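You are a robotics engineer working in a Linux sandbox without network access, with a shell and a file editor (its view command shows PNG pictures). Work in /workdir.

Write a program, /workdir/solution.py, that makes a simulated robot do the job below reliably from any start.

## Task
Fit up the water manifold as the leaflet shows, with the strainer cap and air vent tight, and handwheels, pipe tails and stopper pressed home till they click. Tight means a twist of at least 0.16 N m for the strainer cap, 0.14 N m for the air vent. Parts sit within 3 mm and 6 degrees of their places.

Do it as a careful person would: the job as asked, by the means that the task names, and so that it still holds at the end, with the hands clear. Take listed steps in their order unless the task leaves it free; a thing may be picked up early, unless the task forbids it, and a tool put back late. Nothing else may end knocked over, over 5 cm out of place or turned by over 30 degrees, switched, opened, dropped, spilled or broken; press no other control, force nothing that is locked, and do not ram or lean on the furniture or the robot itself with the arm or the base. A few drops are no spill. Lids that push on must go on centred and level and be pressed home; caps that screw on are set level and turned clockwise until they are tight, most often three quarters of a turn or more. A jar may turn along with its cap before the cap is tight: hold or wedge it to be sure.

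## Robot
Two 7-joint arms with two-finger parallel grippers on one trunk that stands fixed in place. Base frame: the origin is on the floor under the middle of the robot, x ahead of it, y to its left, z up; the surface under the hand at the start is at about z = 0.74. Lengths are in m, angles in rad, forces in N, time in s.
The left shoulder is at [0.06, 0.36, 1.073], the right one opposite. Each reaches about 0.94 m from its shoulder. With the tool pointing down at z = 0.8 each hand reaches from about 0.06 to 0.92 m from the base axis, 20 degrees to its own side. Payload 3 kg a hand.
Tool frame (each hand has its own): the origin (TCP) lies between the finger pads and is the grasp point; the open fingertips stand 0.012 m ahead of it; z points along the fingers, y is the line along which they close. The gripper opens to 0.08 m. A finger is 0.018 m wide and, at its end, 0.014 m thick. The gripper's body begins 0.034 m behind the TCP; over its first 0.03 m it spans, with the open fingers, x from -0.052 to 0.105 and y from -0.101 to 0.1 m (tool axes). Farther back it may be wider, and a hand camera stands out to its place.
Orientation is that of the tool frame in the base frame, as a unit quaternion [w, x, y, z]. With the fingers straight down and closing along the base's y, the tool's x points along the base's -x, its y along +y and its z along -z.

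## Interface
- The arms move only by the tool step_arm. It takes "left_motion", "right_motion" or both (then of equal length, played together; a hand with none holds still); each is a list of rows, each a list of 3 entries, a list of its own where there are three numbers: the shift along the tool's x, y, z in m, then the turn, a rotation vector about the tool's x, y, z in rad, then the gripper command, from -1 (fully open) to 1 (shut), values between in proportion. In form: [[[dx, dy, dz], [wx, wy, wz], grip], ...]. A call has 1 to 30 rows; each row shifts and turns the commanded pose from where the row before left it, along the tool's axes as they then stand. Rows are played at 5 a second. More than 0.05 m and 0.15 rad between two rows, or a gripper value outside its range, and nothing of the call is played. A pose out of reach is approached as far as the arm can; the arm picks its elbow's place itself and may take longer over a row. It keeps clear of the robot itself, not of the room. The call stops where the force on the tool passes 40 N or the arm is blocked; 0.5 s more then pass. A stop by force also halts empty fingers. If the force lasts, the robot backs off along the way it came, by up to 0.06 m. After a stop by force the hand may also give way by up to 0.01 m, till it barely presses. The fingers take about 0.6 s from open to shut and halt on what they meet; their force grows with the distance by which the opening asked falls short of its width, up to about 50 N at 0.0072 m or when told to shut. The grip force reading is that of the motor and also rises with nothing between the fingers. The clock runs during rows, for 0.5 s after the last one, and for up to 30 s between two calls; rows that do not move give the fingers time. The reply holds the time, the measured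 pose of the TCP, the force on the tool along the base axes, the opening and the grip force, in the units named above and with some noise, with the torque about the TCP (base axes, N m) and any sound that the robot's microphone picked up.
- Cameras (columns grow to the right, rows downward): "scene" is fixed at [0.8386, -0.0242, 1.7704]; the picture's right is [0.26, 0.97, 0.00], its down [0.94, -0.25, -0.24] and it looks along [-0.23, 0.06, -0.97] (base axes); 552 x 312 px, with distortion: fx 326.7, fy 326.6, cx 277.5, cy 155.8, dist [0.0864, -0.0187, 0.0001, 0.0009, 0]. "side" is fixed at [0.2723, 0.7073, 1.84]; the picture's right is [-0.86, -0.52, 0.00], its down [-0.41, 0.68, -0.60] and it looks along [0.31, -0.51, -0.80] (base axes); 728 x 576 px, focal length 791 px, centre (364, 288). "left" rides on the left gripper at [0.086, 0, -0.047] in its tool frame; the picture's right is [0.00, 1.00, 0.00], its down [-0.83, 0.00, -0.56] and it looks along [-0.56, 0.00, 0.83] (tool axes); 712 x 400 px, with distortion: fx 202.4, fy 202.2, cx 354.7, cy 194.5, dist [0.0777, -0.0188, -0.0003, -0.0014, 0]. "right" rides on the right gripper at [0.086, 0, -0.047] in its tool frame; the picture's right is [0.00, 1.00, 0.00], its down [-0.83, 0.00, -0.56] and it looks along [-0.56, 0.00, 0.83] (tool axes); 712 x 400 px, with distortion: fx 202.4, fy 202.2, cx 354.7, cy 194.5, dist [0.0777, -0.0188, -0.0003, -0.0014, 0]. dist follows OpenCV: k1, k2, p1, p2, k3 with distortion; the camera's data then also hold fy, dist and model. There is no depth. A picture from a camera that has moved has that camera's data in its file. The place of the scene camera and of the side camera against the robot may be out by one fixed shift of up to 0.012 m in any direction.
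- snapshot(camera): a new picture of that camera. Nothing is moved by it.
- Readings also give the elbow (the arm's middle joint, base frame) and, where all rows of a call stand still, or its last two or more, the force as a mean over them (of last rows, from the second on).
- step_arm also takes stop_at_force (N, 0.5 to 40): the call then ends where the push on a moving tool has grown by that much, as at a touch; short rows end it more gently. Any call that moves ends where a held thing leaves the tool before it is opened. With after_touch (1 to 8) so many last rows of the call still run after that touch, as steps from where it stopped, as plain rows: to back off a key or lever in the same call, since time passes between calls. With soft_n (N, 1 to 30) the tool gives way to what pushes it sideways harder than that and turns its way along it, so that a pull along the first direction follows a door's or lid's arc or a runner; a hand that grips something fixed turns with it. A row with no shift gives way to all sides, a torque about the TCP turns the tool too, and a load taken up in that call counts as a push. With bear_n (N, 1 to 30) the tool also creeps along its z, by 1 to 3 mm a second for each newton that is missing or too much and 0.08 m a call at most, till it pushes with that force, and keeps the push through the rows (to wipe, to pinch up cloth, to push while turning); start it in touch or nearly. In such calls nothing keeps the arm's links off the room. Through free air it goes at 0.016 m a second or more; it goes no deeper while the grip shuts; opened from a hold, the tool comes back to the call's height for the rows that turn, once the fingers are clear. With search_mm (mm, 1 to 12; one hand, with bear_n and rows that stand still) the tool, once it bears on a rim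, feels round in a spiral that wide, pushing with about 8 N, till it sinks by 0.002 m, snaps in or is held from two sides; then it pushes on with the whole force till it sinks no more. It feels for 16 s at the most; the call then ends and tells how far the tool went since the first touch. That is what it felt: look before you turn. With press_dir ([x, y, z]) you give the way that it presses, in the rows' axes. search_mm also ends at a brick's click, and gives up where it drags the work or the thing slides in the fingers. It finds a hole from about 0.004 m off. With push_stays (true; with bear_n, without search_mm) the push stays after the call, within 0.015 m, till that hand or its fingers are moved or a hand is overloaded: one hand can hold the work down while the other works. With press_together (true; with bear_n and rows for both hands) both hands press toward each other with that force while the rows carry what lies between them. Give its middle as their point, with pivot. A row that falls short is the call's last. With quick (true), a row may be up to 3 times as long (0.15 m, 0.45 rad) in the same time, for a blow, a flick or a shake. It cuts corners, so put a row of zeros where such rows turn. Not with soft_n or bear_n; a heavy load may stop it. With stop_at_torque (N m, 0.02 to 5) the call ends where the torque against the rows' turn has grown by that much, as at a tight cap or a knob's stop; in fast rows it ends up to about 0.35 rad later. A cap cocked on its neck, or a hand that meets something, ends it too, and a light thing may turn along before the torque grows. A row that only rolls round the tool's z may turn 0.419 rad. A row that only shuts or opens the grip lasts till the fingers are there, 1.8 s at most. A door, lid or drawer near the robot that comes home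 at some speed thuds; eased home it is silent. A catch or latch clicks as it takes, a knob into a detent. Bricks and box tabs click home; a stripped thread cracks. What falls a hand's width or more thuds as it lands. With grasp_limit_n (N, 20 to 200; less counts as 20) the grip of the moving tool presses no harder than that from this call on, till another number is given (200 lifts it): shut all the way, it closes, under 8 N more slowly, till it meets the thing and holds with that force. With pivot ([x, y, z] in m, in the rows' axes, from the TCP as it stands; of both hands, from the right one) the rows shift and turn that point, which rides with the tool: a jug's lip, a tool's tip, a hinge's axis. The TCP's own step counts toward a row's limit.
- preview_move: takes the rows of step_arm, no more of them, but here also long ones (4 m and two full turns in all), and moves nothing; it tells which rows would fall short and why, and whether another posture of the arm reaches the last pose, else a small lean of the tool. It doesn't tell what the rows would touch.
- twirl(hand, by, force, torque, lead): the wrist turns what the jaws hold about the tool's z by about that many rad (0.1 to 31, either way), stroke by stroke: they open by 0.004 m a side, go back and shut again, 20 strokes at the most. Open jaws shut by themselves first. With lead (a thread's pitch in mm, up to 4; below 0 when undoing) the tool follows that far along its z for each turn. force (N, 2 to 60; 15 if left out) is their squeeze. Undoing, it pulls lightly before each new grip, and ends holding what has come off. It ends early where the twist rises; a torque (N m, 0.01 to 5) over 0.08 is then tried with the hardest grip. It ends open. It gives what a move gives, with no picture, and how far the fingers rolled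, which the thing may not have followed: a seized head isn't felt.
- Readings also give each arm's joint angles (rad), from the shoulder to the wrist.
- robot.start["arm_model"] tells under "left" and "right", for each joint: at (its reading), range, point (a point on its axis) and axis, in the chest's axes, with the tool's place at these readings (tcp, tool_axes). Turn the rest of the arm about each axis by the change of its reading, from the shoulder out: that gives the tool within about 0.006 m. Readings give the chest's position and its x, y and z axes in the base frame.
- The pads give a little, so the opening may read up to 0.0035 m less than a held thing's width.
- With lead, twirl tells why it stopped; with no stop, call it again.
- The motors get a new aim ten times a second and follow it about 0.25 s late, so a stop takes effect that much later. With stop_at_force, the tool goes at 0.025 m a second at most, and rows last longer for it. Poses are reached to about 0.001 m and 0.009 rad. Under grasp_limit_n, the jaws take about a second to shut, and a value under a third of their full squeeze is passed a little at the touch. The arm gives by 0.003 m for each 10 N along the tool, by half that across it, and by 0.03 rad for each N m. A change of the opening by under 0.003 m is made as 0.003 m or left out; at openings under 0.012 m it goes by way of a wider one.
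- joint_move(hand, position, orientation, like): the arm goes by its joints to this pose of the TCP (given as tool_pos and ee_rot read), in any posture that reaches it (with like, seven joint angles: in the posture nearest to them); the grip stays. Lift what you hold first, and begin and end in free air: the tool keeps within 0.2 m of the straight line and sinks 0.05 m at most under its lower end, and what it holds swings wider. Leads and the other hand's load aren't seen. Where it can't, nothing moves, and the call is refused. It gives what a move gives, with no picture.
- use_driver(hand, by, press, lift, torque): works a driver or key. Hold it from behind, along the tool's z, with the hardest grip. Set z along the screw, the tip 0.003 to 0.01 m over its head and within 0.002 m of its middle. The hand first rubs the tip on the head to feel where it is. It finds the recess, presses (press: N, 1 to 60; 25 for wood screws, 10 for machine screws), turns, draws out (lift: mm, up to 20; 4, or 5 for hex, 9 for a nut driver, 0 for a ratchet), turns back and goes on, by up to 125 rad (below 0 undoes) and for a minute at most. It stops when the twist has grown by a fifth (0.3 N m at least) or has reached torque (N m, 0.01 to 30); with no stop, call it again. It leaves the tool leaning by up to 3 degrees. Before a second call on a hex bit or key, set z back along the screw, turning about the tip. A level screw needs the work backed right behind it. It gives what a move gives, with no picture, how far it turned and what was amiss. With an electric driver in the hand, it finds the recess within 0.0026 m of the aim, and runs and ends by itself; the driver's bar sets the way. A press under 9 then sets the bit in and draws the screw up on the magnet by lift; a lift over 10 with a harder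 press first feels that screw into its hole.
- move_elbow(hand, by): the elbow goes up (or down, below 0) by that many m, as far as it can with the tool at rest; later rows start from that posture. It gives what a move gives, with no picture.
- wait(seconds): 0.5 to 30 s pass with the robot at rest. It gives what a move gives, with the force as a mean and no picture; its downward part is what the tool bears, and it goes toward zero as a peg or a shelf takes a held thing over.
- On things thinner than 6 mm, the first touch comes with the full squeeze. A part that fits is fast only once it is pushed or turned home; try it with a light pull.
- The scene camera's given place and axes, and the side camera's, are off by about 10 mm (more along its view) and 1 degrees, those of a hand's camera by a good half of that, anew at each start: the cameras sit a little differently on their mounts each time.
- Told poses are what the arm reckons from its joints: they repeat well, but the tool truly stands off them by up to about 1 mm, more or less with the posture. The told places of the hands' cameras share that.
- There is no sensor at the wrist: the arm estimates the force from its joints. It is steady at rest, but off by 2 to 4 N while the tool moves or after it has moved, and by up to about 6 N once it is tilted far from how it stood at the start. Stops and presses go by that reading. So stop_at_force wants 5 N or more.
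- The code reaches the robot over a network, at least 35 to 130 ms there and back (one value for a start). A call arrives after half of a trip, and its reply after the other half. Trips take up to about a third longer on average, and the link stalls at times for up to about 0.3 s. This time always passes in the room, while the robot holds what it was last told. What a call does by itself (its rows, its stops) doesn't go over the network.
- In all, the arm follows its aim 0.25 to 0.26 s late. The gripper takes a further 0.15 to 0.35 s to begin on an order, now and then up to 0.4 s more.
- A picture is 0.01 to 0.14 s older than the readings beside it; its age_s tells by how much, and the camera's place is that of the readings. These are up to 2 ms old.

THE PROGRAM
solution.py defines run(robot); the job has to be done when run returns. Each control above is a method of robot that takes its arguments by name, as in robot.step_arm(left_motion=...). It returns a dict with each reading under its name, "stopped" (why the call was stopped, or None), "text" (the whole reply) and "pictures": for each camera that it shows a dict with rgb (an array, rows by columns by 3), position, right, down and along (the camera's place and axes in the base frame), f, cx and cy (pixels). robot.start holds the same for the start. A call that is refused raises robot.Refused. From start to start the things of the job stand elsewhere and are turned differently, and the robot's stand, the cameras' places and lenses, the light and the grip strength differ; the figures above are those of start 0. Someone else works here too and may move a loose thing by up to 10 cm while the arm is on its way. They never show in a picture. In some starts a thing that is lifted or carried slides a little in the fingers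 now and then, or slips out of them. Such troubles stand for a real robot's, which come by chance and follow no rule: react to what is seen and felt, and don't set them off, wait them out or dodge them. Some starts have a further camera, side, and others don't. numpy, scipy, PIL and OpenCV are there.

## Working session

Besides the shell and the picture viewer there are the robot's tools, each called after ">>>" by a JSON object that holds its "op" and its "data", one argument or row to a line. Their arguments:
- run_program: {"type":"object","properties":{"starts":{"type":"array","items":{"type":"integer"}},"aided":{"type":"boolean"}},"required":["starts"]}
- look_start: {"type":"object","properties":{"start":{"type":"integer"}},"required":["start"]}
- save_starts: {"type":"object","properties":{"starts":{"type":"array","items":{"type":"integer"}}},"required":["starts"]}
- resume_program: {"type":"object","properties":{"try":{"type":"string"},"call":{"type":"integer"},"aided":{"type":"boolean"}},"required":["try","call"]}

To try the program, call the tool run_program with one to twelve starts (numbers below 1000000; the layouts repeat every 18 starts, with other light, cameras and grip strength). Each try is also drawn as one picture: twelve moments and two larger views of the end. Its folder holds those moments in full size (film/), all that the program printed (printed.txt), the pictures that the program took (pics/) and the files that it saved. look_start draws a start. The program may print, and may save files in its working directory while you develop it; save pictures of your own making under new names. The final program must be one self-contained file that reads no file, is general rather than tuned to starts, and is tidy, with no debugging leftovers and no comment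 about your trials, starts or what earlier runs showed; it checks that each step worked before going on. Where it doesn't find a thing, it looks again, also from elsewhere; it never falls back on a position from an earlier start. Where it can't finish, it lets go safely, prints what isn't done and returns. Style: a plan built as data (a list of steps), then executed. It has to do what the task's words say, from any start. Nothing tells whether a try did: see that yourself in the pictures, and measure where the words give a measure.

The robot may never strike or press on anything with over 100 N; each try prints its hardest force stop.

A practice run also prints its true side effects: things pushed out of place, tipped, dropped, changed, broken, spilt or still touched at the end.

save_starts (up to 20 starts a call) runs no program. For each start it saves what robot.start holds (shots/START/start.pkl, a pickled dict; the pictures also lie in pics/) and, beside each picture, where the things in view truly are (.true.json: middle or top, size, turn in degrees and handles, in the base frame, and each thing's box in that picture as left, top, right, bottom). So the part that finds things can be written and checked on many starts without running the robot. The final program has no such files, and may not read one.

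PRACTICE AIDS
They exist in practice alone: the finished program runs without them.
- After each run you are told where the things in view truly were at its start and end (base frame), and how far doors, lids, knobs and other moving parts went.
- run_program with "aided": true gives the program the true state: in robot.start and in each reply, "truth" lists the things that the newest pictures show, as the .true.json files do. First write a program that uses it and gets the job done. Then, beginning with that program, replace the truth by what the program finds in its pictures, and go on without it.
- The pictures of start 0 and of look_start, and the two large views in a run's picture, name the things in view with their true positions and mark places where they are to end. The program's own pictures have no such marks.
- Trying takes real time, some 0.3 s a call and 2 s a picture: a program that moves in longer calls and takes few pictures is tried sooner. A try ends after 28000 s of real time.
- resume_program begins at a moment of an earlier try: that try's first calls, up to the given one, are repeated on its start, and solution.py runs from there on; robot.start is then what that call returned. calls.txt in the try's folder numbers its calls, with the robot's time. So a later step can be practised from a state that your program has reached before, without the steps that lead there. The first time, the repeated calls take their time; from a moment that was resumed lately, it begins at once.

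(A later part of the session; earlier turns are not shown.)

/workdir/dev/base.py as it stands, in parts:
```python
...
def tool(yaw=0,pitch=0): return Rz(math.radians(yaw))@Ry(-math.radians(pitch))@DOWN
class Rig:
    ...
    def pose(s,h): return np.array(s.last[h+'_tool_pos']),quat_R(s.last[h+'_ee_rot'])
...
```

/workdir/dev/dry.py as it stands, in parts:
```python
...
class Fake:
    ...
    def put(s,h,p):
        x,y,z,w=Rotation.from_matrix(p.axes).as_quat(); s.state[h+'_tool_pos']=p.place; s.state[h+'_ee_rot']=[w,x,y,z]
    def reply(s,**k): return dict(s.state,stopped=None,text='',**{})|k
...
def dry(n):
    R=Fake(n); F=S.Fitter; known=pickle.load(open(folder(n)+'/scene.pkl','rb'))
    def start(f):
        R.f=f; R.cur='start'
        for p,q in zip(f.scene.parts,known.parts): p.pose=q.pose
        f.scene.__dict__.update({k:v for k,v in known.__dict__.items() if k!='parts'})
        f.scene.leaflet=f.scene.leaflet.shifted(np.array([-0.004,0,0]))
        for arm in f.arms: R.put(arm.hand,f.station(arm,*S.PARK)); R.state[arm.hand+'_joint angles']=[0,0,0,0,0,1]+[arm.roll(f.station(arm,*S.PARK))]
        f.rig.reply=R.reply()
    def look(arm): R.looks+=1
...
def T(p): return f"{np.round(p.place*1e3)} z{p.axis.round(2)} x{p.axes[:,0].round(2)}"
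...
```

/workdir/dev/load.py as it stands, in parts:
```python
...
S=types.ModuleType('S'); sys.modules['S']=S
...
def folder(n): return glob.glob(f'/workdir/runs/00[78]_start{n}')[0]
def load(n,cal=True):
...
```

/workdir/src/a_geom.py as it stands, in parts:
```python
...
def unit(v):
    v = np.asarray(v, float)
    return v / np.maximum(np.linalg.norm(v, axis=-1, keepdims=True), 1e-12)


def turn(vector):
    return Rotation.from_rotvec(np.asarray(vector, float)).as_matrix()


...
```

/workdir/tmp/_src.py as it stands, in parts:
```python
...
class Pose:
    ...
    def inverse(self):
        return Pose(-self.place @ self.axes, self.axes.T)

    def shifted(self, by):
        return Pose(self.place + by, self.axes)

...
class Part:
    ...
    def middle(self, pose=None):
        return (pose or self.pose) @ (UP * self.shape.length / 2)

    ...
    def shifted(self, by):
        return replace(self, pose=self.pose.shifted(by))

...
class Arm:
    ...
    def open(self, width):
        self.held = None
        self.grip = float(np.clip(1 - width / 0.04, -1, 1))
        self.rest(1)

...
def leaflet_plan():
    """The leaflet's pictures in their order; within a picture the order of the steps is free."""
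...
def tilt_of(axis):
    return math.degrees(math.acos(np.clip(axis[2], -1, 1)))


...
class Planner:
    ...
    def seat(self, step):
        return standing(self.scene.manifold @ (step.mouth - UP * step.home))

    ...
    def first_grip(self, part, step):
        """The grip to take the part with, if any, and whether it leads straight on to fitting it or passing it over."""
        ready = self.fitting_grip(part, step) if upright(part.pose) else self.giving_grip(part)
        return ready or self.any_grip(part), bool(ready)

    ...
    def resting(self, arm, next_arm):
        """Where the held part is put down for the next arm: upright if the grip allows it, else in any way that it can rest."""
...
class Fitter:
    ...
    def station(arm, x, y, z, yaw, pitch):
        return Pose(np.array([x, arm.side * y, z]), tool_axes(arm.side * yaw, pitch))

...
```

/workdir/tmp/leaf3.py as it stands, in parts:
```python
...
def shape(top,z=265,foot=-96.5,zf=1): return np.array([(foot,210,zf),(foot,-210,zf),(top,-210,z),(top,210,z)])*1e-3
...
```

>>> {"op": "run_program", "data": {
  "starts": [306,307,308,309,310,311,312,313,314,315,316,317]
}}

```text
start 306: the program ran to its end; ended at 1123 s after 401 calls; force stops 2, the hardest at 42 N; side effects: none; picture: runs/071_start306/film.png
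truly, at the start (base frame, m): water manifold middle [0.77, -0.012, 0.776], turned 98.0 degrees; strainer middle [0.808, 0.264, 0.776], turned -117.0 degrees; strainer cap middle [0.731, 0.248, 0.763], turned -21.0 degrees; air vent middle [0.64, 0.331, 0.762], turned -91.0 degrees; handwheel middle [0.858, 0.231, 0.761], turned -133.0 degrees; pipe tail middle [0.755, -0.39, 0.798], turned -90.0 degrees; handwheel middle [0.723, 0.344, 0.761], turned 88.0 degrees; pipe tail middle [0.675, -0.26, 0.798], turned -90.0 degrees; handwheel middle [0.653, 0.381, 0.761], turned -148.0 degrees; pipe tail middle [0.755, -0.26, 0.798], turned -90.0 degrees; handwheel middle [0.823, 0.32, 0.761], turned -47.0 degrees; blanking stopper middle [0.693, -0.358, 0.758], turned 12.0 degrees; pipe board middle [0.755, -0.32, 0.752], turned -90.0 degrees; valve parts board middle [0.755, 0.315, 0.744], turned -96.0 degrees
truly, at the end (base frame, m): water manifold middle [0.77, -0.012, 0.776], turned 98.0 degrees; strainer middle [0.752, -0.135, 0.792], turned 171.0 degrees; strainer cap middle [0.751, -0.136, 0.812], turned -22.0 degrees; air vent middle [0.718, 0.107, 0.822], turned 62.0 degrees; handwheel middle [0.744, -0.084, 0.816], turned -154.0 degrees; pipe tail middle [0.814, -0.075, 0.834], turned -100.0 degrees; handwheel middle [0.738, -0.037, 0.816], turned 97.0 degrees; pipe tail middle [0.807, -0.027, 0.834], turned -111.0 degrees; handwheel middle [0.731, 0.011, 0.816], turned -150.0 degrees; pipe tail middle [0.801, 0.02, 0.834], turned -112.0 degrees; handwheel middle [0.725, 0.058, 0.816], turned -49.0 degrees; blanking stopper middle [0.794, 0.068, 0.805], turned -30.0 degrees; orange work t-shirt middle [0.712, -0.619, 0.784], its own corners (two of the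 hem, then the upper outer ends) [[0.72, -0.712, 0.743], [0.694, -0.608, 0.742], [0.841, -0.699, 0.752], [0.653, -0.687, 0.741]], the middle of its top edge [0.744, -0.508, 0.745], 12% lying open; pipe board middle [0.755, -0.32, 0.752], turned -90.0 degrees; valve parts board middle [0.755, 0.315, 0.744], turned -96.0 degrees
Setback: the air vent is no longer between the fingers; trying again.
The manifold is fitted up.

start 307: the program ran to its end; ended at 984 s after 365 calls; force stops 2, the hardest at 44 N; side effects: none; picture: runs/071_start307/film.png
truly, at the start (base frame, m): water manifold middle [0.659, -0.146, 0.776], turned -9.0 degrees; strainer middle [0.734, 0.236, 0.776], turned -83.0 degrees; strainer cap middle [0.742, 0.166, 0.763], turned -83.0 degrees; air vent middle [0.807, 0.299, 0.754], turned 118.0 degrees; handwheel middle [0.584, -0.021, 0.753], turned 85.0 degrees; pipe tail middle [0.69, -0.498, 0.798], turned -94.0 degrees; handwheel middle [0.686, 0.218, 0.761], turned 26.0 degrees; pipe tail middle [0.62, -0.362, 0.798], turned -94.0 degrees; handwheel middle [0.739, 0.374, 0.753], turned -78.0 degrees; pipe tail middle [0.7, -0.368, 0.798], turned -94.0 degrees; handwheel middle [0.649, 0.147, 0.761], turned 102.0 degrees; blanking stopper middle [0.644, -0.466, 0.759], turned 24.0 degrees; valve parts board middle [0.677, 0.163, 0.744], turned -83.0 degrees; pipe board middle [0.695, -0.428, 0.752], turned -94.0 degrees
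truly, at the end (base frame, m): water manifold middle [0.659, -0.146, 0.776], turned -9.0 degrees; strainer middle [0.546, -0.094, 0.792], turned -88.0 degrees; strainer cap middle [0.546, -0.093, 0.812], turned -82.0 degrees; air vent middle [0.788, -0.13, 0.822], turned 121.0 degrees; handwheel middle [0.597, -0.101, 0.816], turned 57.0 degrees; pipe tail middle [0.587, -0.17, 0.834], turned -95.0 degrees; handwheel middle [0.645, -0.108, 0.816], turned 25.0 degrees; pipe tail middle [0.634, -0.177, 0.834], turned -95.0 degrees; handwheel middle [0.692, -0.116, 0.816], turned -51.0 degrees; pipe tail middle [0.681, -0.185, 0.834], turned -96.0 degrees; handwheel middle [0.74, -0.123, 0.816], turned 90.0 degrees; blanking stopper middle [0.729, -0.192, 0.805], turned -82.0 degrees; pipe board middle [0.695, -0.428, 0.752], turned -94.0 degrees; orange work t-shirt middle [0.662, -0.719, 0.784], its own corners (two of the hem, then the upper outer ends) [[0.67, -0.812, 0.743], [0.644, -0.708, 0.742], [0.791, -0.799, 0.752], [0.603, -0.787, 0.741]], the middle of its top edge [0.694, -0.608, 0.745], 12% lying open; valve parts board middle [0.677, 0.163, 0.744], turned -83.0 degrees
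The manifold is fitted up.

start 308: the program ran to its end; ended at 933 s after 344 calls; force stops 3, the hardest at 45 N; side effects: none; picture: runs/071_start308/film.png
truly, at the start (base frame, m): water manifold middle [0.567, -0.051, 0.776], turned -4.0 degrees; strainer middle [0.651, 0.263, 0.776], turned -18.0 degrees; strainer cap middle [0.709, 0.257, 0.763], turned 160.0 degrees; air vent middle [0.627, 0.134, 0.762], turned 160.0 degrees; handwheel middle [0.481, 0.1, 0.753], turned 86.0 degrees; pipe tail middle [0.664, -0.45, 0.798], turned -81.0 degrees; handwheel middle [0.641, 0.305, 0.761], turned -91.0 degrees; pipe tail middle [0.564, -0.335, 0.798], turned -81.0 degrees; handwheel middle [0.77, 0.295, 0.761], turned 143.0 degrees; pipe tail middle [0.643, -0.322, 0.798], turned -81.0 degrees; handwheel middle [0.695, 0.193, 0.761], turned -118.0 degrees; blanking stopper middle [0.612, -0.41, 0.759], turned 69.0 degrees; valve parts board middle [0.65, 0.245, 0.744], turned -91.0 degrees; pipe board middle [0.653, -0.381, 0.752], turned -81.0 degrees
truly, at the end (base frame, m): water manifold middle [0.567, -0.051, 0.776], turned -4.0 degrees; strainer middle [0.45, -0.008, 0.792], turned -19.0 degrees; strainer cap middle [0.45, -0.008, 0.812], turned 160.0 degrees; air vent middle [0.695, -0.025, 0.822], turned -126.0 degrees; handwheel middle [0.502, -0.012, 0.816], turned 104.0 degrees; pipe tail middle [0.497, -0.081, 0.834], turned -81.0 degrees; handwheel middle [0.55, -0.015, 0.816], turned -93.0 degrees; pipe tail middle [0.545, -0.085, 0.834], turned -81.0 degrees; handwheel middle [0.598, -0.018, 0.816], turned 142.0 degrees; pipe tail middle [0.593, -0.088, 0.834], turned -81.0 degrees; handwheel middle [0.646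, -0.021, 0.816], turned -120.0 degrees; blanking stopper middle [0.641, -0.091, 0.805], turned -66.0 degrees; orange work t-shirt middle [0.612, -0.669, 0.784], its own corners (two of the hem, then the upper outer ends) [[0.62, -0.762, 0.743], [0.594, -0.658, 0.742], [0.741, -0.749, 0.752], [0.553, -0.737, 0.741]], the middle of its top edge [0.644, -0.558, 0.745], 12% lying open; pipe board middle [0.653, -0.381, 0.752], turned -81.0 degrees; valve parts board middle [0.65, 0.245, 0.744], turned -91.0 degrees
The manifold is fitted up.

start 309: the program ran to its end; ended at 962 s after 347 calls; force stops 1, the hardest at 42 N; side effects: none; picture: runs/071_start309/film.png
truly, at the start (base frame, m): water manifold middle [0.6, -0.013, 0.776], turned 161.0 degrees; strainer middle [0.693, 0.343, 0.776], turned -69.0 degrees; strainer cap middle [0.7, 0.28, 0.763], turned -14.0 degrees; air vent middle [0.753, 0.319, 0.762], turned 8.0 degrees; handwheel middle [0.597, 0.396, 0.761], turned -61.0 degrees; pipe tail middle [0.619, -0.407, 0.798], turned -102.0 degrees; handwheel middle [0.652, 0.359, 0.761], turned -89.0 degrees; pipe tail middle [0.568, -0.263, 0.798], turned -102.0 degrees; handwheel middle [0.867, 0.313, 0.753], turned -62.0 degrees; pipe tail middle [0.646, -0.28, 0.798], turned -102.0 degrees; handwheel middle [0.597, 0.285, 0.761], turned -34.0 degrees; blanking stopper middle [0.632, -0.32, 0.759], turned -17.0 degrees; valve parts board middle [0.663, 0.3, 0.744], turned -89.0 degrees; pipe board middle [0.634, -0.339, 0.752], turned -102.0 degrees
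truly, at the end (base frame, m): water manifold middle [0.6, -0.013, 0.776], turned 161.0 degrees; strainer middle [0.702, -0.085, 0.792], turned -71.0 degrees; strainer cap middle [0.702, -0.085, 0.812], turned -14.0 degrees; air vent middle [0.471, -0.005, 0.822], turned 124.0 degrees; handwheel middle [0.653, -0.068, 0.816], turned -62.0 degrees; pipe tail middle [0.676, -0.002, 0.834], turned -103.0 degrees; handwheel middle [0.608, -0.053, 0.816], turned -90.0 degrees; pipe tail middle [0.631, 0.014, 0.834], turned -69.0 degrees; handwheel middle [0.562, -0.037, 0.816], turned 176.0 degrees; pipe tail middle [0.585, 0.029, 0.834], turned -105.0 degrees; handwheel middle [0.517, -0.021, 0.816], turned -36.0 degrees; blanking stopper middle [0.54, 0.045, 0.805], turned -157.0 degrees; orange work t-shirt middle [0.612, -0.619, 0.784], its own corners (two of the hem, then the upper outer ends) [[0.62, -0.712, 0.743], [0.594, -0.608, 0.742], [0.741, -0.699, 0.752], [0.553, -0.687, 0.741]], the middle of its top edge [0.644, -0.508, 0.745], 12% lying open; pipe board middle [0.634, -0.339, 0.752], turned -102.0 degrees; valve parts board middle [0.663, 0.3, 0.744], turned -89.0 degrees
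The manifold is fitted up.

start 310: the program ran to its end; ended at 981 s after 353 calls; force stops 0; side effects: none; picture: runs/071_start310/film.png
truly, at the start (base frame, m): water manifold middle [0.594, -0.153, 0.776], turned -168.0 degrees; strainer middle [0.681, 0.091, 0.776], turned -57.0 degrees; strainer cap middle [0.591, 0.213, 0.763], turned 112.0 degrees; air vent middle [0.598, 0.298, 0.754], turned -103.0 degrees; handwheel middle [0.417, 0.03, 0.753], turned 117.0 degrees; pipe tail middle [0.635, -0.548, 0.798], turned -96.0 degrees; handwheel middle [0.646, 0.209, 0.761], turned -86.0 degrees; pipe tail middle [0.569, -0.411, 0.798], turned -96.0 degrees; handwheel middle [0.627, 0.033, 0.761], turned 45.0 degrees; pipe tail middle [0.649, -0.419, 0.798], turned -96.0 degrees; handwheel middle [0.6, 0.108, 0.761], turned 118.0 degrees; blanking stopper middle [0.611, -0.498, 0.759], turned -18.0 degrees; valve parts board middle [0.659, 0.15, 0.744], turned -86.0 degrees; pipe board middle [0.643, -0.479, 0.752], turned -96.0 degrees
truly, at the end (base frame, m): water manifold middle [0.592, -0.15, 0.776], turned -170.0 degrees; strainer middle [0.716, -0.163, 0.792], turned -60.0 degrees; strainer cap middle [0.716, -0.163, 0.812], turned 111.0 degrees; air vent middle [0.475, -0.207, 0.822], turned -91.0 degrees; handwheel middle [0.665, -0.173, 0.816], turned 96.0 degrees; pipe tail middle [0.652, -0.104, 0.834], turned -103.0 degrees; handwheel middle [0.618, -0.181, 0.816], turned 12.0 degrees; pipe tail middle [0.605, -0.112, 0.834], turned -99.0 degrees; handwheel middle [0.571, -0.19, 0.816], turned 44.0 degrees; pipe tail middle [0.558, -0.121, 0.834], turned -20.0 degrees; handwheel middle [0.523, -0.198, 0.816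], turned 117.0 degrees; blanking stopper middle [0.511, -0.13, 0.805], turned -111.0 degrees; pipe board middle [0.643, -0.479, 0.752], turned -96.0 degrees; orange work t-shirt middle [0.612, -0.769, 0.784], its own corners (two of the hem, then the upper outer ends) [[0.62, -0.862, 0.743], [0.594, -0.758, 0.742], [0.741, -0.849, 0.752], [0.553, -0.837, 0.741]], the middle of its top edge [0.644, -0.658, 0.745], 12% lying open; valve parts board middle [0.66, 0.15, 0.744], turned -86.0 degrees
The manifold is fitted up.

start 311: the program ran to its end; ended at 953 s after 339 calls; force stops 4, the hardest at 42 N; side effects: none; picture: runs/071_start311/film.png
truly, at the start (base frame, m): water manifold middle [0.598, -0.178, 0.776], turned 166.0 degrees; strainer middle [0.683, 0.14, 0.776], turned -53.0 degrees; strainer cap middle [0.601, 0.087, 0.763], turned -169.0 degrees; air vent middle [0.802, 0.139, 0.756], turned -18.0 degrees; handwheel middle [0.565, 0.27, 0.753], turned 75.0 degrees; pipe tail middle [0.622, -0.546, 0.798], turned -94.0 degrees; handwheel middle [0.591, 0.166, 0.761], turned -93.0 degrees; pipe tail middle [0.552, -0.41, 0.798], turned -94.0 degrees; handwheel middle [0.466, -0.01, 0.753], turned 40.0 degrees; pipe tail middle [0.632, -0.416, 0.798], turned -94.0 degrees; handwheel middle [0.664, 0.084, 0.761], turned -140.0 degrees; blanking stopper middle [0.673, -0.459, 0.759], turned 132.0 degrees; valve parts board middle [0.659, 0.099, 0.744], turned -89.0 degrees; pipe board middle [0.627, -0.476, 0.752], turned -94.0 degrees
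truly, at the end (base frame, m): water manifold middle [0.598, -0.177, 0.776], turned 166.0 degrees; strainer middle [0.705, -0.24, 0.792], turned -24.0 degrees; strainer cap middle [0.706, -0.24, 0.812], turned -172.0 degrees; air vent middle [0.468, -0.18, 0.822], turned 91.0 degrees; handwheel middle [0.655, -0.228, 0.816], turned -165.0 degrees; pipe tail middle [0.672, -0.16, 0.834], turned -97.0 degrees; handwheel middle [0.609, -0.216, 0.816], turned -95.0 degrees; pipe tail middle [0.626, -0.148, 0.834], turned -97.0 degrees; handwheel middle [0.562, -0.204, 0.816], turned 8.0 degrees; pipe tail middle [0.579, -0.136, 0.834], turned -103.0 degrees; handwheel middle [0.516, -0.192, 0.816], turned -142.0 degrees; blanking stopper middle [0.533, -0.124, 0.805], turned -69.0 degrees; pipe board middle [0.627, -0.476, 0.752], turned -94.0 degrees; orange work t-shirt middle [0.612, -0.768, 0.784], its own corners (two of the hem, then the upper outer ends) [[0.62, -0.862, 0.743], [0.594, -0.758, 0.742], [0.741, -0.849, 0.752], [0.553, -0.837, 0.741]], the middle of its top edge [0.644, -0.658, 0.745], 12% lying open
The manifold is fitted up.

start 312: the program ran to its end; ended at 939 s after 346 calls; force stops 3, the hardest at 43 N; side effects: none; picture: runs/071_start312/film.png
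truly, at the start (base frame, m): water manifold middle [0.623, -0.066, 0.776], turned -90.0 degrees; strainer middle [0.664, 0.319, 0.776], turned -31.0 degrees; strainer cap middle [0.763, 0.245, 0.763], turned -144.0 degrees; air vent middle [0.824, 0.19, 0.762], turned 98.0 degrees; handwheel middle [0.822, 0.439, 0.753], turned -42.0 degrees; pipe tail middle [0.681, -0.479, 0.798], turned -82.0 degrees; handwheel middle [0.753, 0.319, 0.761], turned -125.0 degrees; pipe tail middle [0.582, -0.363, 0.798], turned -82.0 degrees; handwheel middle [0.567, 0.235, 0.753], turned 2.0 degrees; pipe tail middle [0.662, -0.351, 0.798], turned -82.0 degrees; handwheel middle [0.656, 0.274, 0.761], turned -103.0 degrees; blanking stopper middle [0.722, -0.411, 0.759], turned -169.0 degrees; valve parts board middle [0.714, 0.265, 0.744], turned -93.0 degrees; pipe board middle [0.67, -0.41, 0.752], turned -82.0 degrees
truly, at the end (base frame, m): water manifold middle [0.623, -0.066, 0.776], turned -90.0 degrees; strainer middle [0.658, 0.054, 0.792], turned -33.0 degrees; strainer cap middle [0.658, 0.054, 0.812], turned -155.0 degrees; air vent middle [0.657, -0.191, 0.822], turned 113.0 degrees; handwheel middle [0.658, 0.002, 0.816], turned 104.0 degrees; pipe tail middle [0.588, 0.002, 0.834], turned -80.0 degrees; handwheel middle [0.658, -0.046, 0.816], turned -177.0 degrees; pipe tail middle [0.588, -0.046, 0.834], turned -42.0 degrees; handwheel middle [0.658, -0.094, 0.816], turned 50.0 degrees; pipe tail middle [0.588, -0.094, 0.834], turned -121.0 degrees; handwheel middle [0.657, -0.142, 0.816], turned -85.0 degrees; blanking stopper middle [0.587, -0.142, 0.805], turned -70.0 degrees; orange work t-shirt middle [0.662, -0.669, 0.784], its own corners (two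 of the hem, then the upper outer ends) [[0.67, -0.762, 0.743], [0.644, -0.658, 0.742], [0.791, -0.749, 0.752], [0.603, -0.737, 0.741]], the middle of its top edge [0.694, -0.558, 0.745], 12% lying open; pipe board middle [0.67, -0.41, 0.752], turned -82.0 degrees; valve parts board middle [0.714, 0.265, 0.744], turned -93.0 degrees
The manifold is fitted up.

start 313: the program ran to its end; ended at 969 s after 352 calls; force stops 1, the hardest at 41 N; side effects: none; picture: runs/071_start313/film.png
truly, at the start (base frame, m): water manifold middle [0.691, -0.09, 0.776], turned -22.0 degrees; strainer middle [0.773, 0.275, 0.776], turned -157.0 degrees; strainer cap middle [0.785, 0.204, 0.763], turned 97.0 degrees; air vent middle [0.846, 0.25, 0.762], turned 130.0 degrees; handwheel middle [0.663, 0.089, 0.761], turned -9.0 degrees; pipe tail middle [0.738, -0.473, 0.798], turned -91.0 degrees; handwheel middle [0.69, 0.272, 0.761], turned -87.0 degrees; pipe tail middle [0.66, -0.342, 0.798], turned -91.0 degrees; handwheel middle [0.624, 0.236, 0.761], turned 55.0 degrees; pipe tail middle [0.74, -0.343, 0.798], turned -91.0 degrees; handwheel middle [0.695, 0.203, 0.761], turned -81.0 degrees; blanking stopper middle [0.715, -0.389, 0.758], turned 72.0 degrees; valve parts board middle [0.739, 0.216, 0.744], turned -81.0 degrees; pipe board middle [0.739, -0.403, 0.752], turned -91.0 degrees
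truly, at the end (base frame, m): water manifold middle [0.681, -0.095, 0.776], turned -25.0 degrees; strainer middle [0.587, -0.012, 0.792], turned -162.0 degrees; strainer cap middle [0.587, -0.012, 0.812], turned 93.0 degrees; air vent middle [0.809, -0.116, 0.822], turned 91.0 degrees; handwheel middle [0.634, -0.034, 0.816], turned 9.0 degrees; pipe tail middle [0.605, -0.098, 0.834], turned -93.0 degrees; handwheel middle [0.678, -0.055, 0.816], turned -89.0 degrees; pipe tail middle [0.648, -0.118, 0.834], turned -88.0 degrees; handwheel middle [0.721, -0.075, 0.816], turned 123.0 degrees; pipe tail middle [0.692, -0.138, 0.834], turned -93.0 degrees; handwheel middle [0.765, -0.095, 0.816], turned -32.0 degrees; blanking stopper middle [0.735, -0.159, 0.805], turned -48.0 degrees; orange work t-shirt middle [0.712, -0.669, 0.784], its own corners (two of the hem, then the upper outer ends) [[0.72, -0.762, 0.743], [0.694, -0.658, 0.742], [0.841, -0.749, 0.752], [0.653, -0.737, 0.741]], the middle of its top edge [0.744, -0.558, 0.745], 12% lying open; pipe board middle [0.739, -0.403, 0.752], turned -91.0 degrees; valve parts board middle [0.739, 0.216, 0.744], turned -81.0 degrees
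The manifold is fitted up.

start 314: the program ran to its end; ended at 1035 s after 375 calls; force stops 1, the hardest at 43 N; side effects: none; picture: runs/071_start314/film.png
truly, at the start (base frame, m): water manifold middle [0.639, -0.151, 0.776], turned -83.0 degrees; strainer middle [0.707, 0.205, 0.776], turned 14.0 degrees; strainer cap middle [0.586, 0.208, 0.763], turned 87.0 degrees; air vent middle [0.606, 0.29, 0.756], turned 127.0 degrees; handwheel middle [0.755, 0.21, 0.761], turned 76.0 degrees; pipe tail middle [0.619, -0.584, 0.798], turned -99.0 degrees; handwheel middle [0.664, 0.192, 0.761], turned -4.0 degrees; pipe tail middle [0.56, -0.444, 0.798], turned -99.0 degrees; handwheel middle [0.74, 0.104, 0.761], turned 67.0 degrees; pipe tail middle [0.639, -0.456, 0.798], turned -99.0 degrees; handwheel middle [0.613, 0.112, 0.761], turned -113.0 degrees; blanking stopper middle [0.669, -0.486, 0.758], turned 179.0 degrees; valve parts board middle [0.655, 0.15, 0.744], turned -90.0 degrees
truly, at the end (base frame, m): water manifold middle [0.638, -0.152, 0.776], turned -83.0 degrees; strainer middle [0.657, -0.029, 0.792], turned 13.0 degrees; strainer cap middle [0.658, -0.028, 0.812], turned 86.0 degrees; air vent middle [0.688, -0.271, 0.822], turned 66.0 degrees; handwheel middle [0.664, -0.08, 0.816], turned 35.0 degrees; pipe tail middle [0.595, -0.088, 0.834], turned -98.0 degrees; handwheel middle [0.67, -0.127, 0.816], turned 11.0 degrees; pipe tail middle [0.6, -0.136, 0.834], turned -97.0 degrees; handwheel middle [0.676, -0.175, 0.816], turned 95.0 degrees; pipe tail middle [0.606, -0.184, 0.834], turned -110.0 degrees; handwheel middle [0.682, -0.223, 0.816], turned -119.0 degrees; blanking stopper middle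 [0.612, -0.231, 0.805], turned -101.0 degrees; pipe board middle [0.63, -0.515, 0.752], turned -99.0 degrees; orange work t-shirt middle [0.612, -0.768, 0.784], its own corners (two of the hem, then the upper outer ends) [[0.62, -0.862, 0.743], [0.594, -0.758, 0.742], [0.741, -0.849, 0.752], [0.553, -0.837, 0.741]], the middle of its top edge [0.644, -0.658, 0.745], 12% lying open; valve parts board middle [0.655, 0.15, 0.744], turned -90.0 degrees
The manifold is fitted up.

start 315: the program ran to its end; ended at 1134 s after 417 calls; force stops 2, the hardest at 43 N; side effects: none; picture: runs/071_start315/film.png
truly, at the start (base frame, m): water manifold middle [0.593, -0.026, 0.776], turned -16.0 degrees; strainer middle [0.689, 0.348, 0.776], turned -96.0 degrees; strainer cap middle [0.642, 0.266, 0.763], turned 69.0 degrees; air vent middle [0.524, 0.367, 0.762], turned 180.0 degrees; handwheel middle [0.766, 0.177, 0.753], turned 41.0 degrees; pipe tail middle [0.615, -0.394, 0.798], turned -86.0 degrees; handwheel middle [0.642, 0.356, 0.761], turned 132.0 degrees; pipe tail middle [0.527, -0.269, 0.798], turned -86.0 degrees; handwheel middle [0.592, 0.488, 0.753], turned 51.0 degrees; pipe tail middle [0.607, -0.264, 0.798], turned -86.0 degrees; handwheel middle [0.587, 0.304, 0.761], turned 64.0 degrees; blanking stopper middle [0.613, -0.306, 0.759], turned -45.0 degrees; pipe board middle [0.611, -0.324, 0.752], turned -86.0 degrees; valve parts board middle [0.617, 0.291, 0.744], turned -96.0 degrees; leaflet middle [0.907, 0.022, 0.873], turned -91.0 degrees
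truly, at the end (base frame, m): water manifold middle [0.593, -0.025, 0.776], turned -16.0 degrees; strainer middle [0.488, 0.042, 0.792], turned -98.0 degrees; strainer cap middle [0.487, 0.042, 0.812], turned 70.0 degrees; air vent middle [0.723, -0.027, 0.822], turned 93.0 degrees; handwheel middle [0.537, 0.027, 0.816], turned 35.0 degrees; pipe tail middle [0.518, -0.04, 0.834], turned -81.0 degrees; handwheel middle [0.583, 0.014, 0.816], turned 130.0 degrees; pipe tail middle [0.564, -0.053, 0.834], turned -69.0 degrees; handwheel middle [0.629, 0.0, 0.816], turned 19.0 degrees; pipe tail middle [0.61, -0.067, 0.834], turned -87.0 degrees; handwheel middle [0.675, -0.013, 0.816], turned 62.0 degrees; blanking stopper middle [0.656, -0.08, 0.805], turned -149.0 degrees; orange work t-shirt middle [0.612, -0.619, 0.784], its own corners (two of the hem, then the upper outer ends) [[0.62, -0.712, 0.743], [0.594, -0.608, 0.742], [0.741, -0.699, 0.752], [0.553, -0.687, 0.741]], the middle of its top edge [0.644, -0.508, 0.745], 12% lying open; pipe board middle [0.61, -0.324, 0.752], turned -86.0 degrees; valve parts board middle [0.617, 0.291, 0.744], turned -96.0 degrees
Setback: there is no room to put the stopper down; trying again.
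The manifold is fitted up.

start 316: the program ran to its end; ended at 957 s after 340 calls; force stops 3, the hardest at 43 N; side effects: none; picture: runs/071_start316/film.png
truly, at the start (base frame, m): water manifold middle [0.683, -0.063, 0.776], turned -89.0 degrees; strainer middle [0.769, 0.301, 0.776], turned 36.0 degrees; strainer cap middle [0.77, 0.211, 0.763], turned -114.0 degrees; air vent middle [0.749, 0.137, 0.762], turned 31.0 degrees; handwheel middle [0.604, 0.161, 0.761], turned -147.0 degrees; pipe tail middle [0.702, -0.442, 0.798], turned -87.0 degrees; handwheel middle [0.696, 0.258, 0.761], turned 1.0 degrees; pipe tail middle [0.615, -0.317, 0.798], turned -87.0 degrees; handwheel middle [0.719, 0.427, 0.753], turned 36.0 degrees; pipe tail middle [0.694, -0.312, 0.798], turned -87.0 degrees; handwheel middle [0.639, 0.27, 0.761], turned -14.0 degrees; blanking stopper middle [0.745, -0.435, 0.759], turned 71.0 degrees; valve parts board middle [0.705, 0.25, 0.744], turned -90.0 degrees; pipe board middle [0.698, -0.372, 0.752], turned -87.0 degrees
truly, at the end (base frame, m): water manifold middle [0.683, -0.063, 0.776], turned -89.0 degrees; strainer middle [0.716, 0.057, 0.792], turned 34.0 degrees; strainer cap middle [0.716, 0.058, 0.812], turned -120.0 degrees; air vent middle [0.72, -0.187, 0.822], turned 114.0 degrees; handwheel middle [0.717, 0.006, 0.816], turned -119.0 degrees; pipe tail middle [0.647, 0.005, 0.834], turned -86.0 degrees; handwheel middle [0.718, -0.042, 0.816], turned -38.0 degrees; pipe tail middle [0.648, -0.043, 0.834], turned -121.0 degrees; handwheel middle [0.718, -0.09, 0.816], turned 69.0 degrees; pipe tail middle [0.648, -0.091, 0.834], turned -121.0 degrees; handwheel middle [0.719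, -0.138, 0.816], turned 34.0 degrees; blanking stopper middle [0.649, -0.139, 0.805], turned -32.0 degrees; orange work t-shirt middle [0.662, -0.668, 0.784], its own corners (two of the hem, then the upper outer ends) [[0.67, -0.762, 0.743], [0.644, -0.658, 0.742], [0.791, -0.749, 0.752], [0.603, -0.737, 0.741]], the middle of its top edge [0.694, -0.558, 0.745], 12% lying open; pipe board middle [0.698, -0.372, 0.752], turned -87.0 degrees; valve parts board middle [0.705, 0.25, 0.744], turned -90.0 degrees
The manifold is fitted up.

start 317: the program ran to its end; ended at 1089 s after 401 calls; force stops 2, the hardest at 45 N; side effects: none; picture: runs/071_start317/film.png
truly, at the start (base frame, m): water manifold middle [0.711, -0.053, 0.776], turned -91.0 degrees; strainer middle [0.77, 0.315, 0.776], turned -90.0 degrees; strainer cap middle [0.77, 0.245, 0.763], turned -90.0 degrees; air vent middle [0.869, 0.144, 0.754], turned 121.0 degrees; handwheel middle [0.61, 0.193, 0.761], turned -99.0 degrees; pipe tail middle [0.68, -0.484, 0.798], turned -96.0 degrees; handwheel middle [0.695, 0.31, 0.761], turned -90.0 degrees; pipe tail middle [0.614, -0.346, 0.798], turned -96.0 degrees; handwheel middle [0.668, 0.396, 0.753], turned -58.0 degrees; pipe tail middle [0.694, -0.355, 0.798], turned -96.0 degrees; handwheel middle [0.711, 0.233, 0.761], turned -167.0 degrees; blanking stopper middle [0.655, -0.413, 0.759], turned -85.0 degrees; valve parts board middle [0.705, 0.25, 0.744], turned -90.0 degrees; pipe board middle [0.687, -0.414, 0.752], turned -96.0 degrees
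truly, at the end (base frame, m): water manifold middle [0.71, -0.053, 0.776], turned -91.0 degrees; strainer middle [0.746, 0.067, 0.792], turned -78.0 degrees; strainer cap middle [0.746, 0.066, 0.812], turned -90.0 degrees; air vent middle [0.744, -0.178, 0.822], turned 1.0 degrees; handwheel middle [0.746, 0.014, 0.816], turned -43.0 degrees; pipe tail middle [0.676, 0.015, 0.834], turned -99.0 degrees; handwheel middle [0.745, -0.033, 0.816], turned -51.0 degrees; pipe tail middle [0.675, -0.033, 0.834], turned -139.0 degrees; handwheel middle [0.745, -0.081, 0.816], turned -39.0 degrees; pipe tail middle [0.675, -0.081, 0.834], turned -98.0 degrees; handwheel middle [0.745, -0.129, 0.816], turned -129.0 degrees; blanking stopper middle [0.675, -0.129, 0.805], turned -37.0 degrees; orange work t-shirt middle [0.662, -0.669, 0.784], its own corners (two of the hem, then the upper outer ends) [[0.67, -0.762, 0.743], [0.644, -0.658, 0.742], [0.791, -0.749, 0.752], [0.603, -0.737, 0.741]], the middle of its top edge [0.694, -0.558, 0.745], 12% lying open; pipe board middle [0.687, -0.414, 0.752], turned -96.0 degrees; valve parts board middle [0.705, 0.25, 0.744], turned -90.0 degrees
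Setback: the air vent is no longer between the fingers; trying again.
The manifold is fitted up.
```

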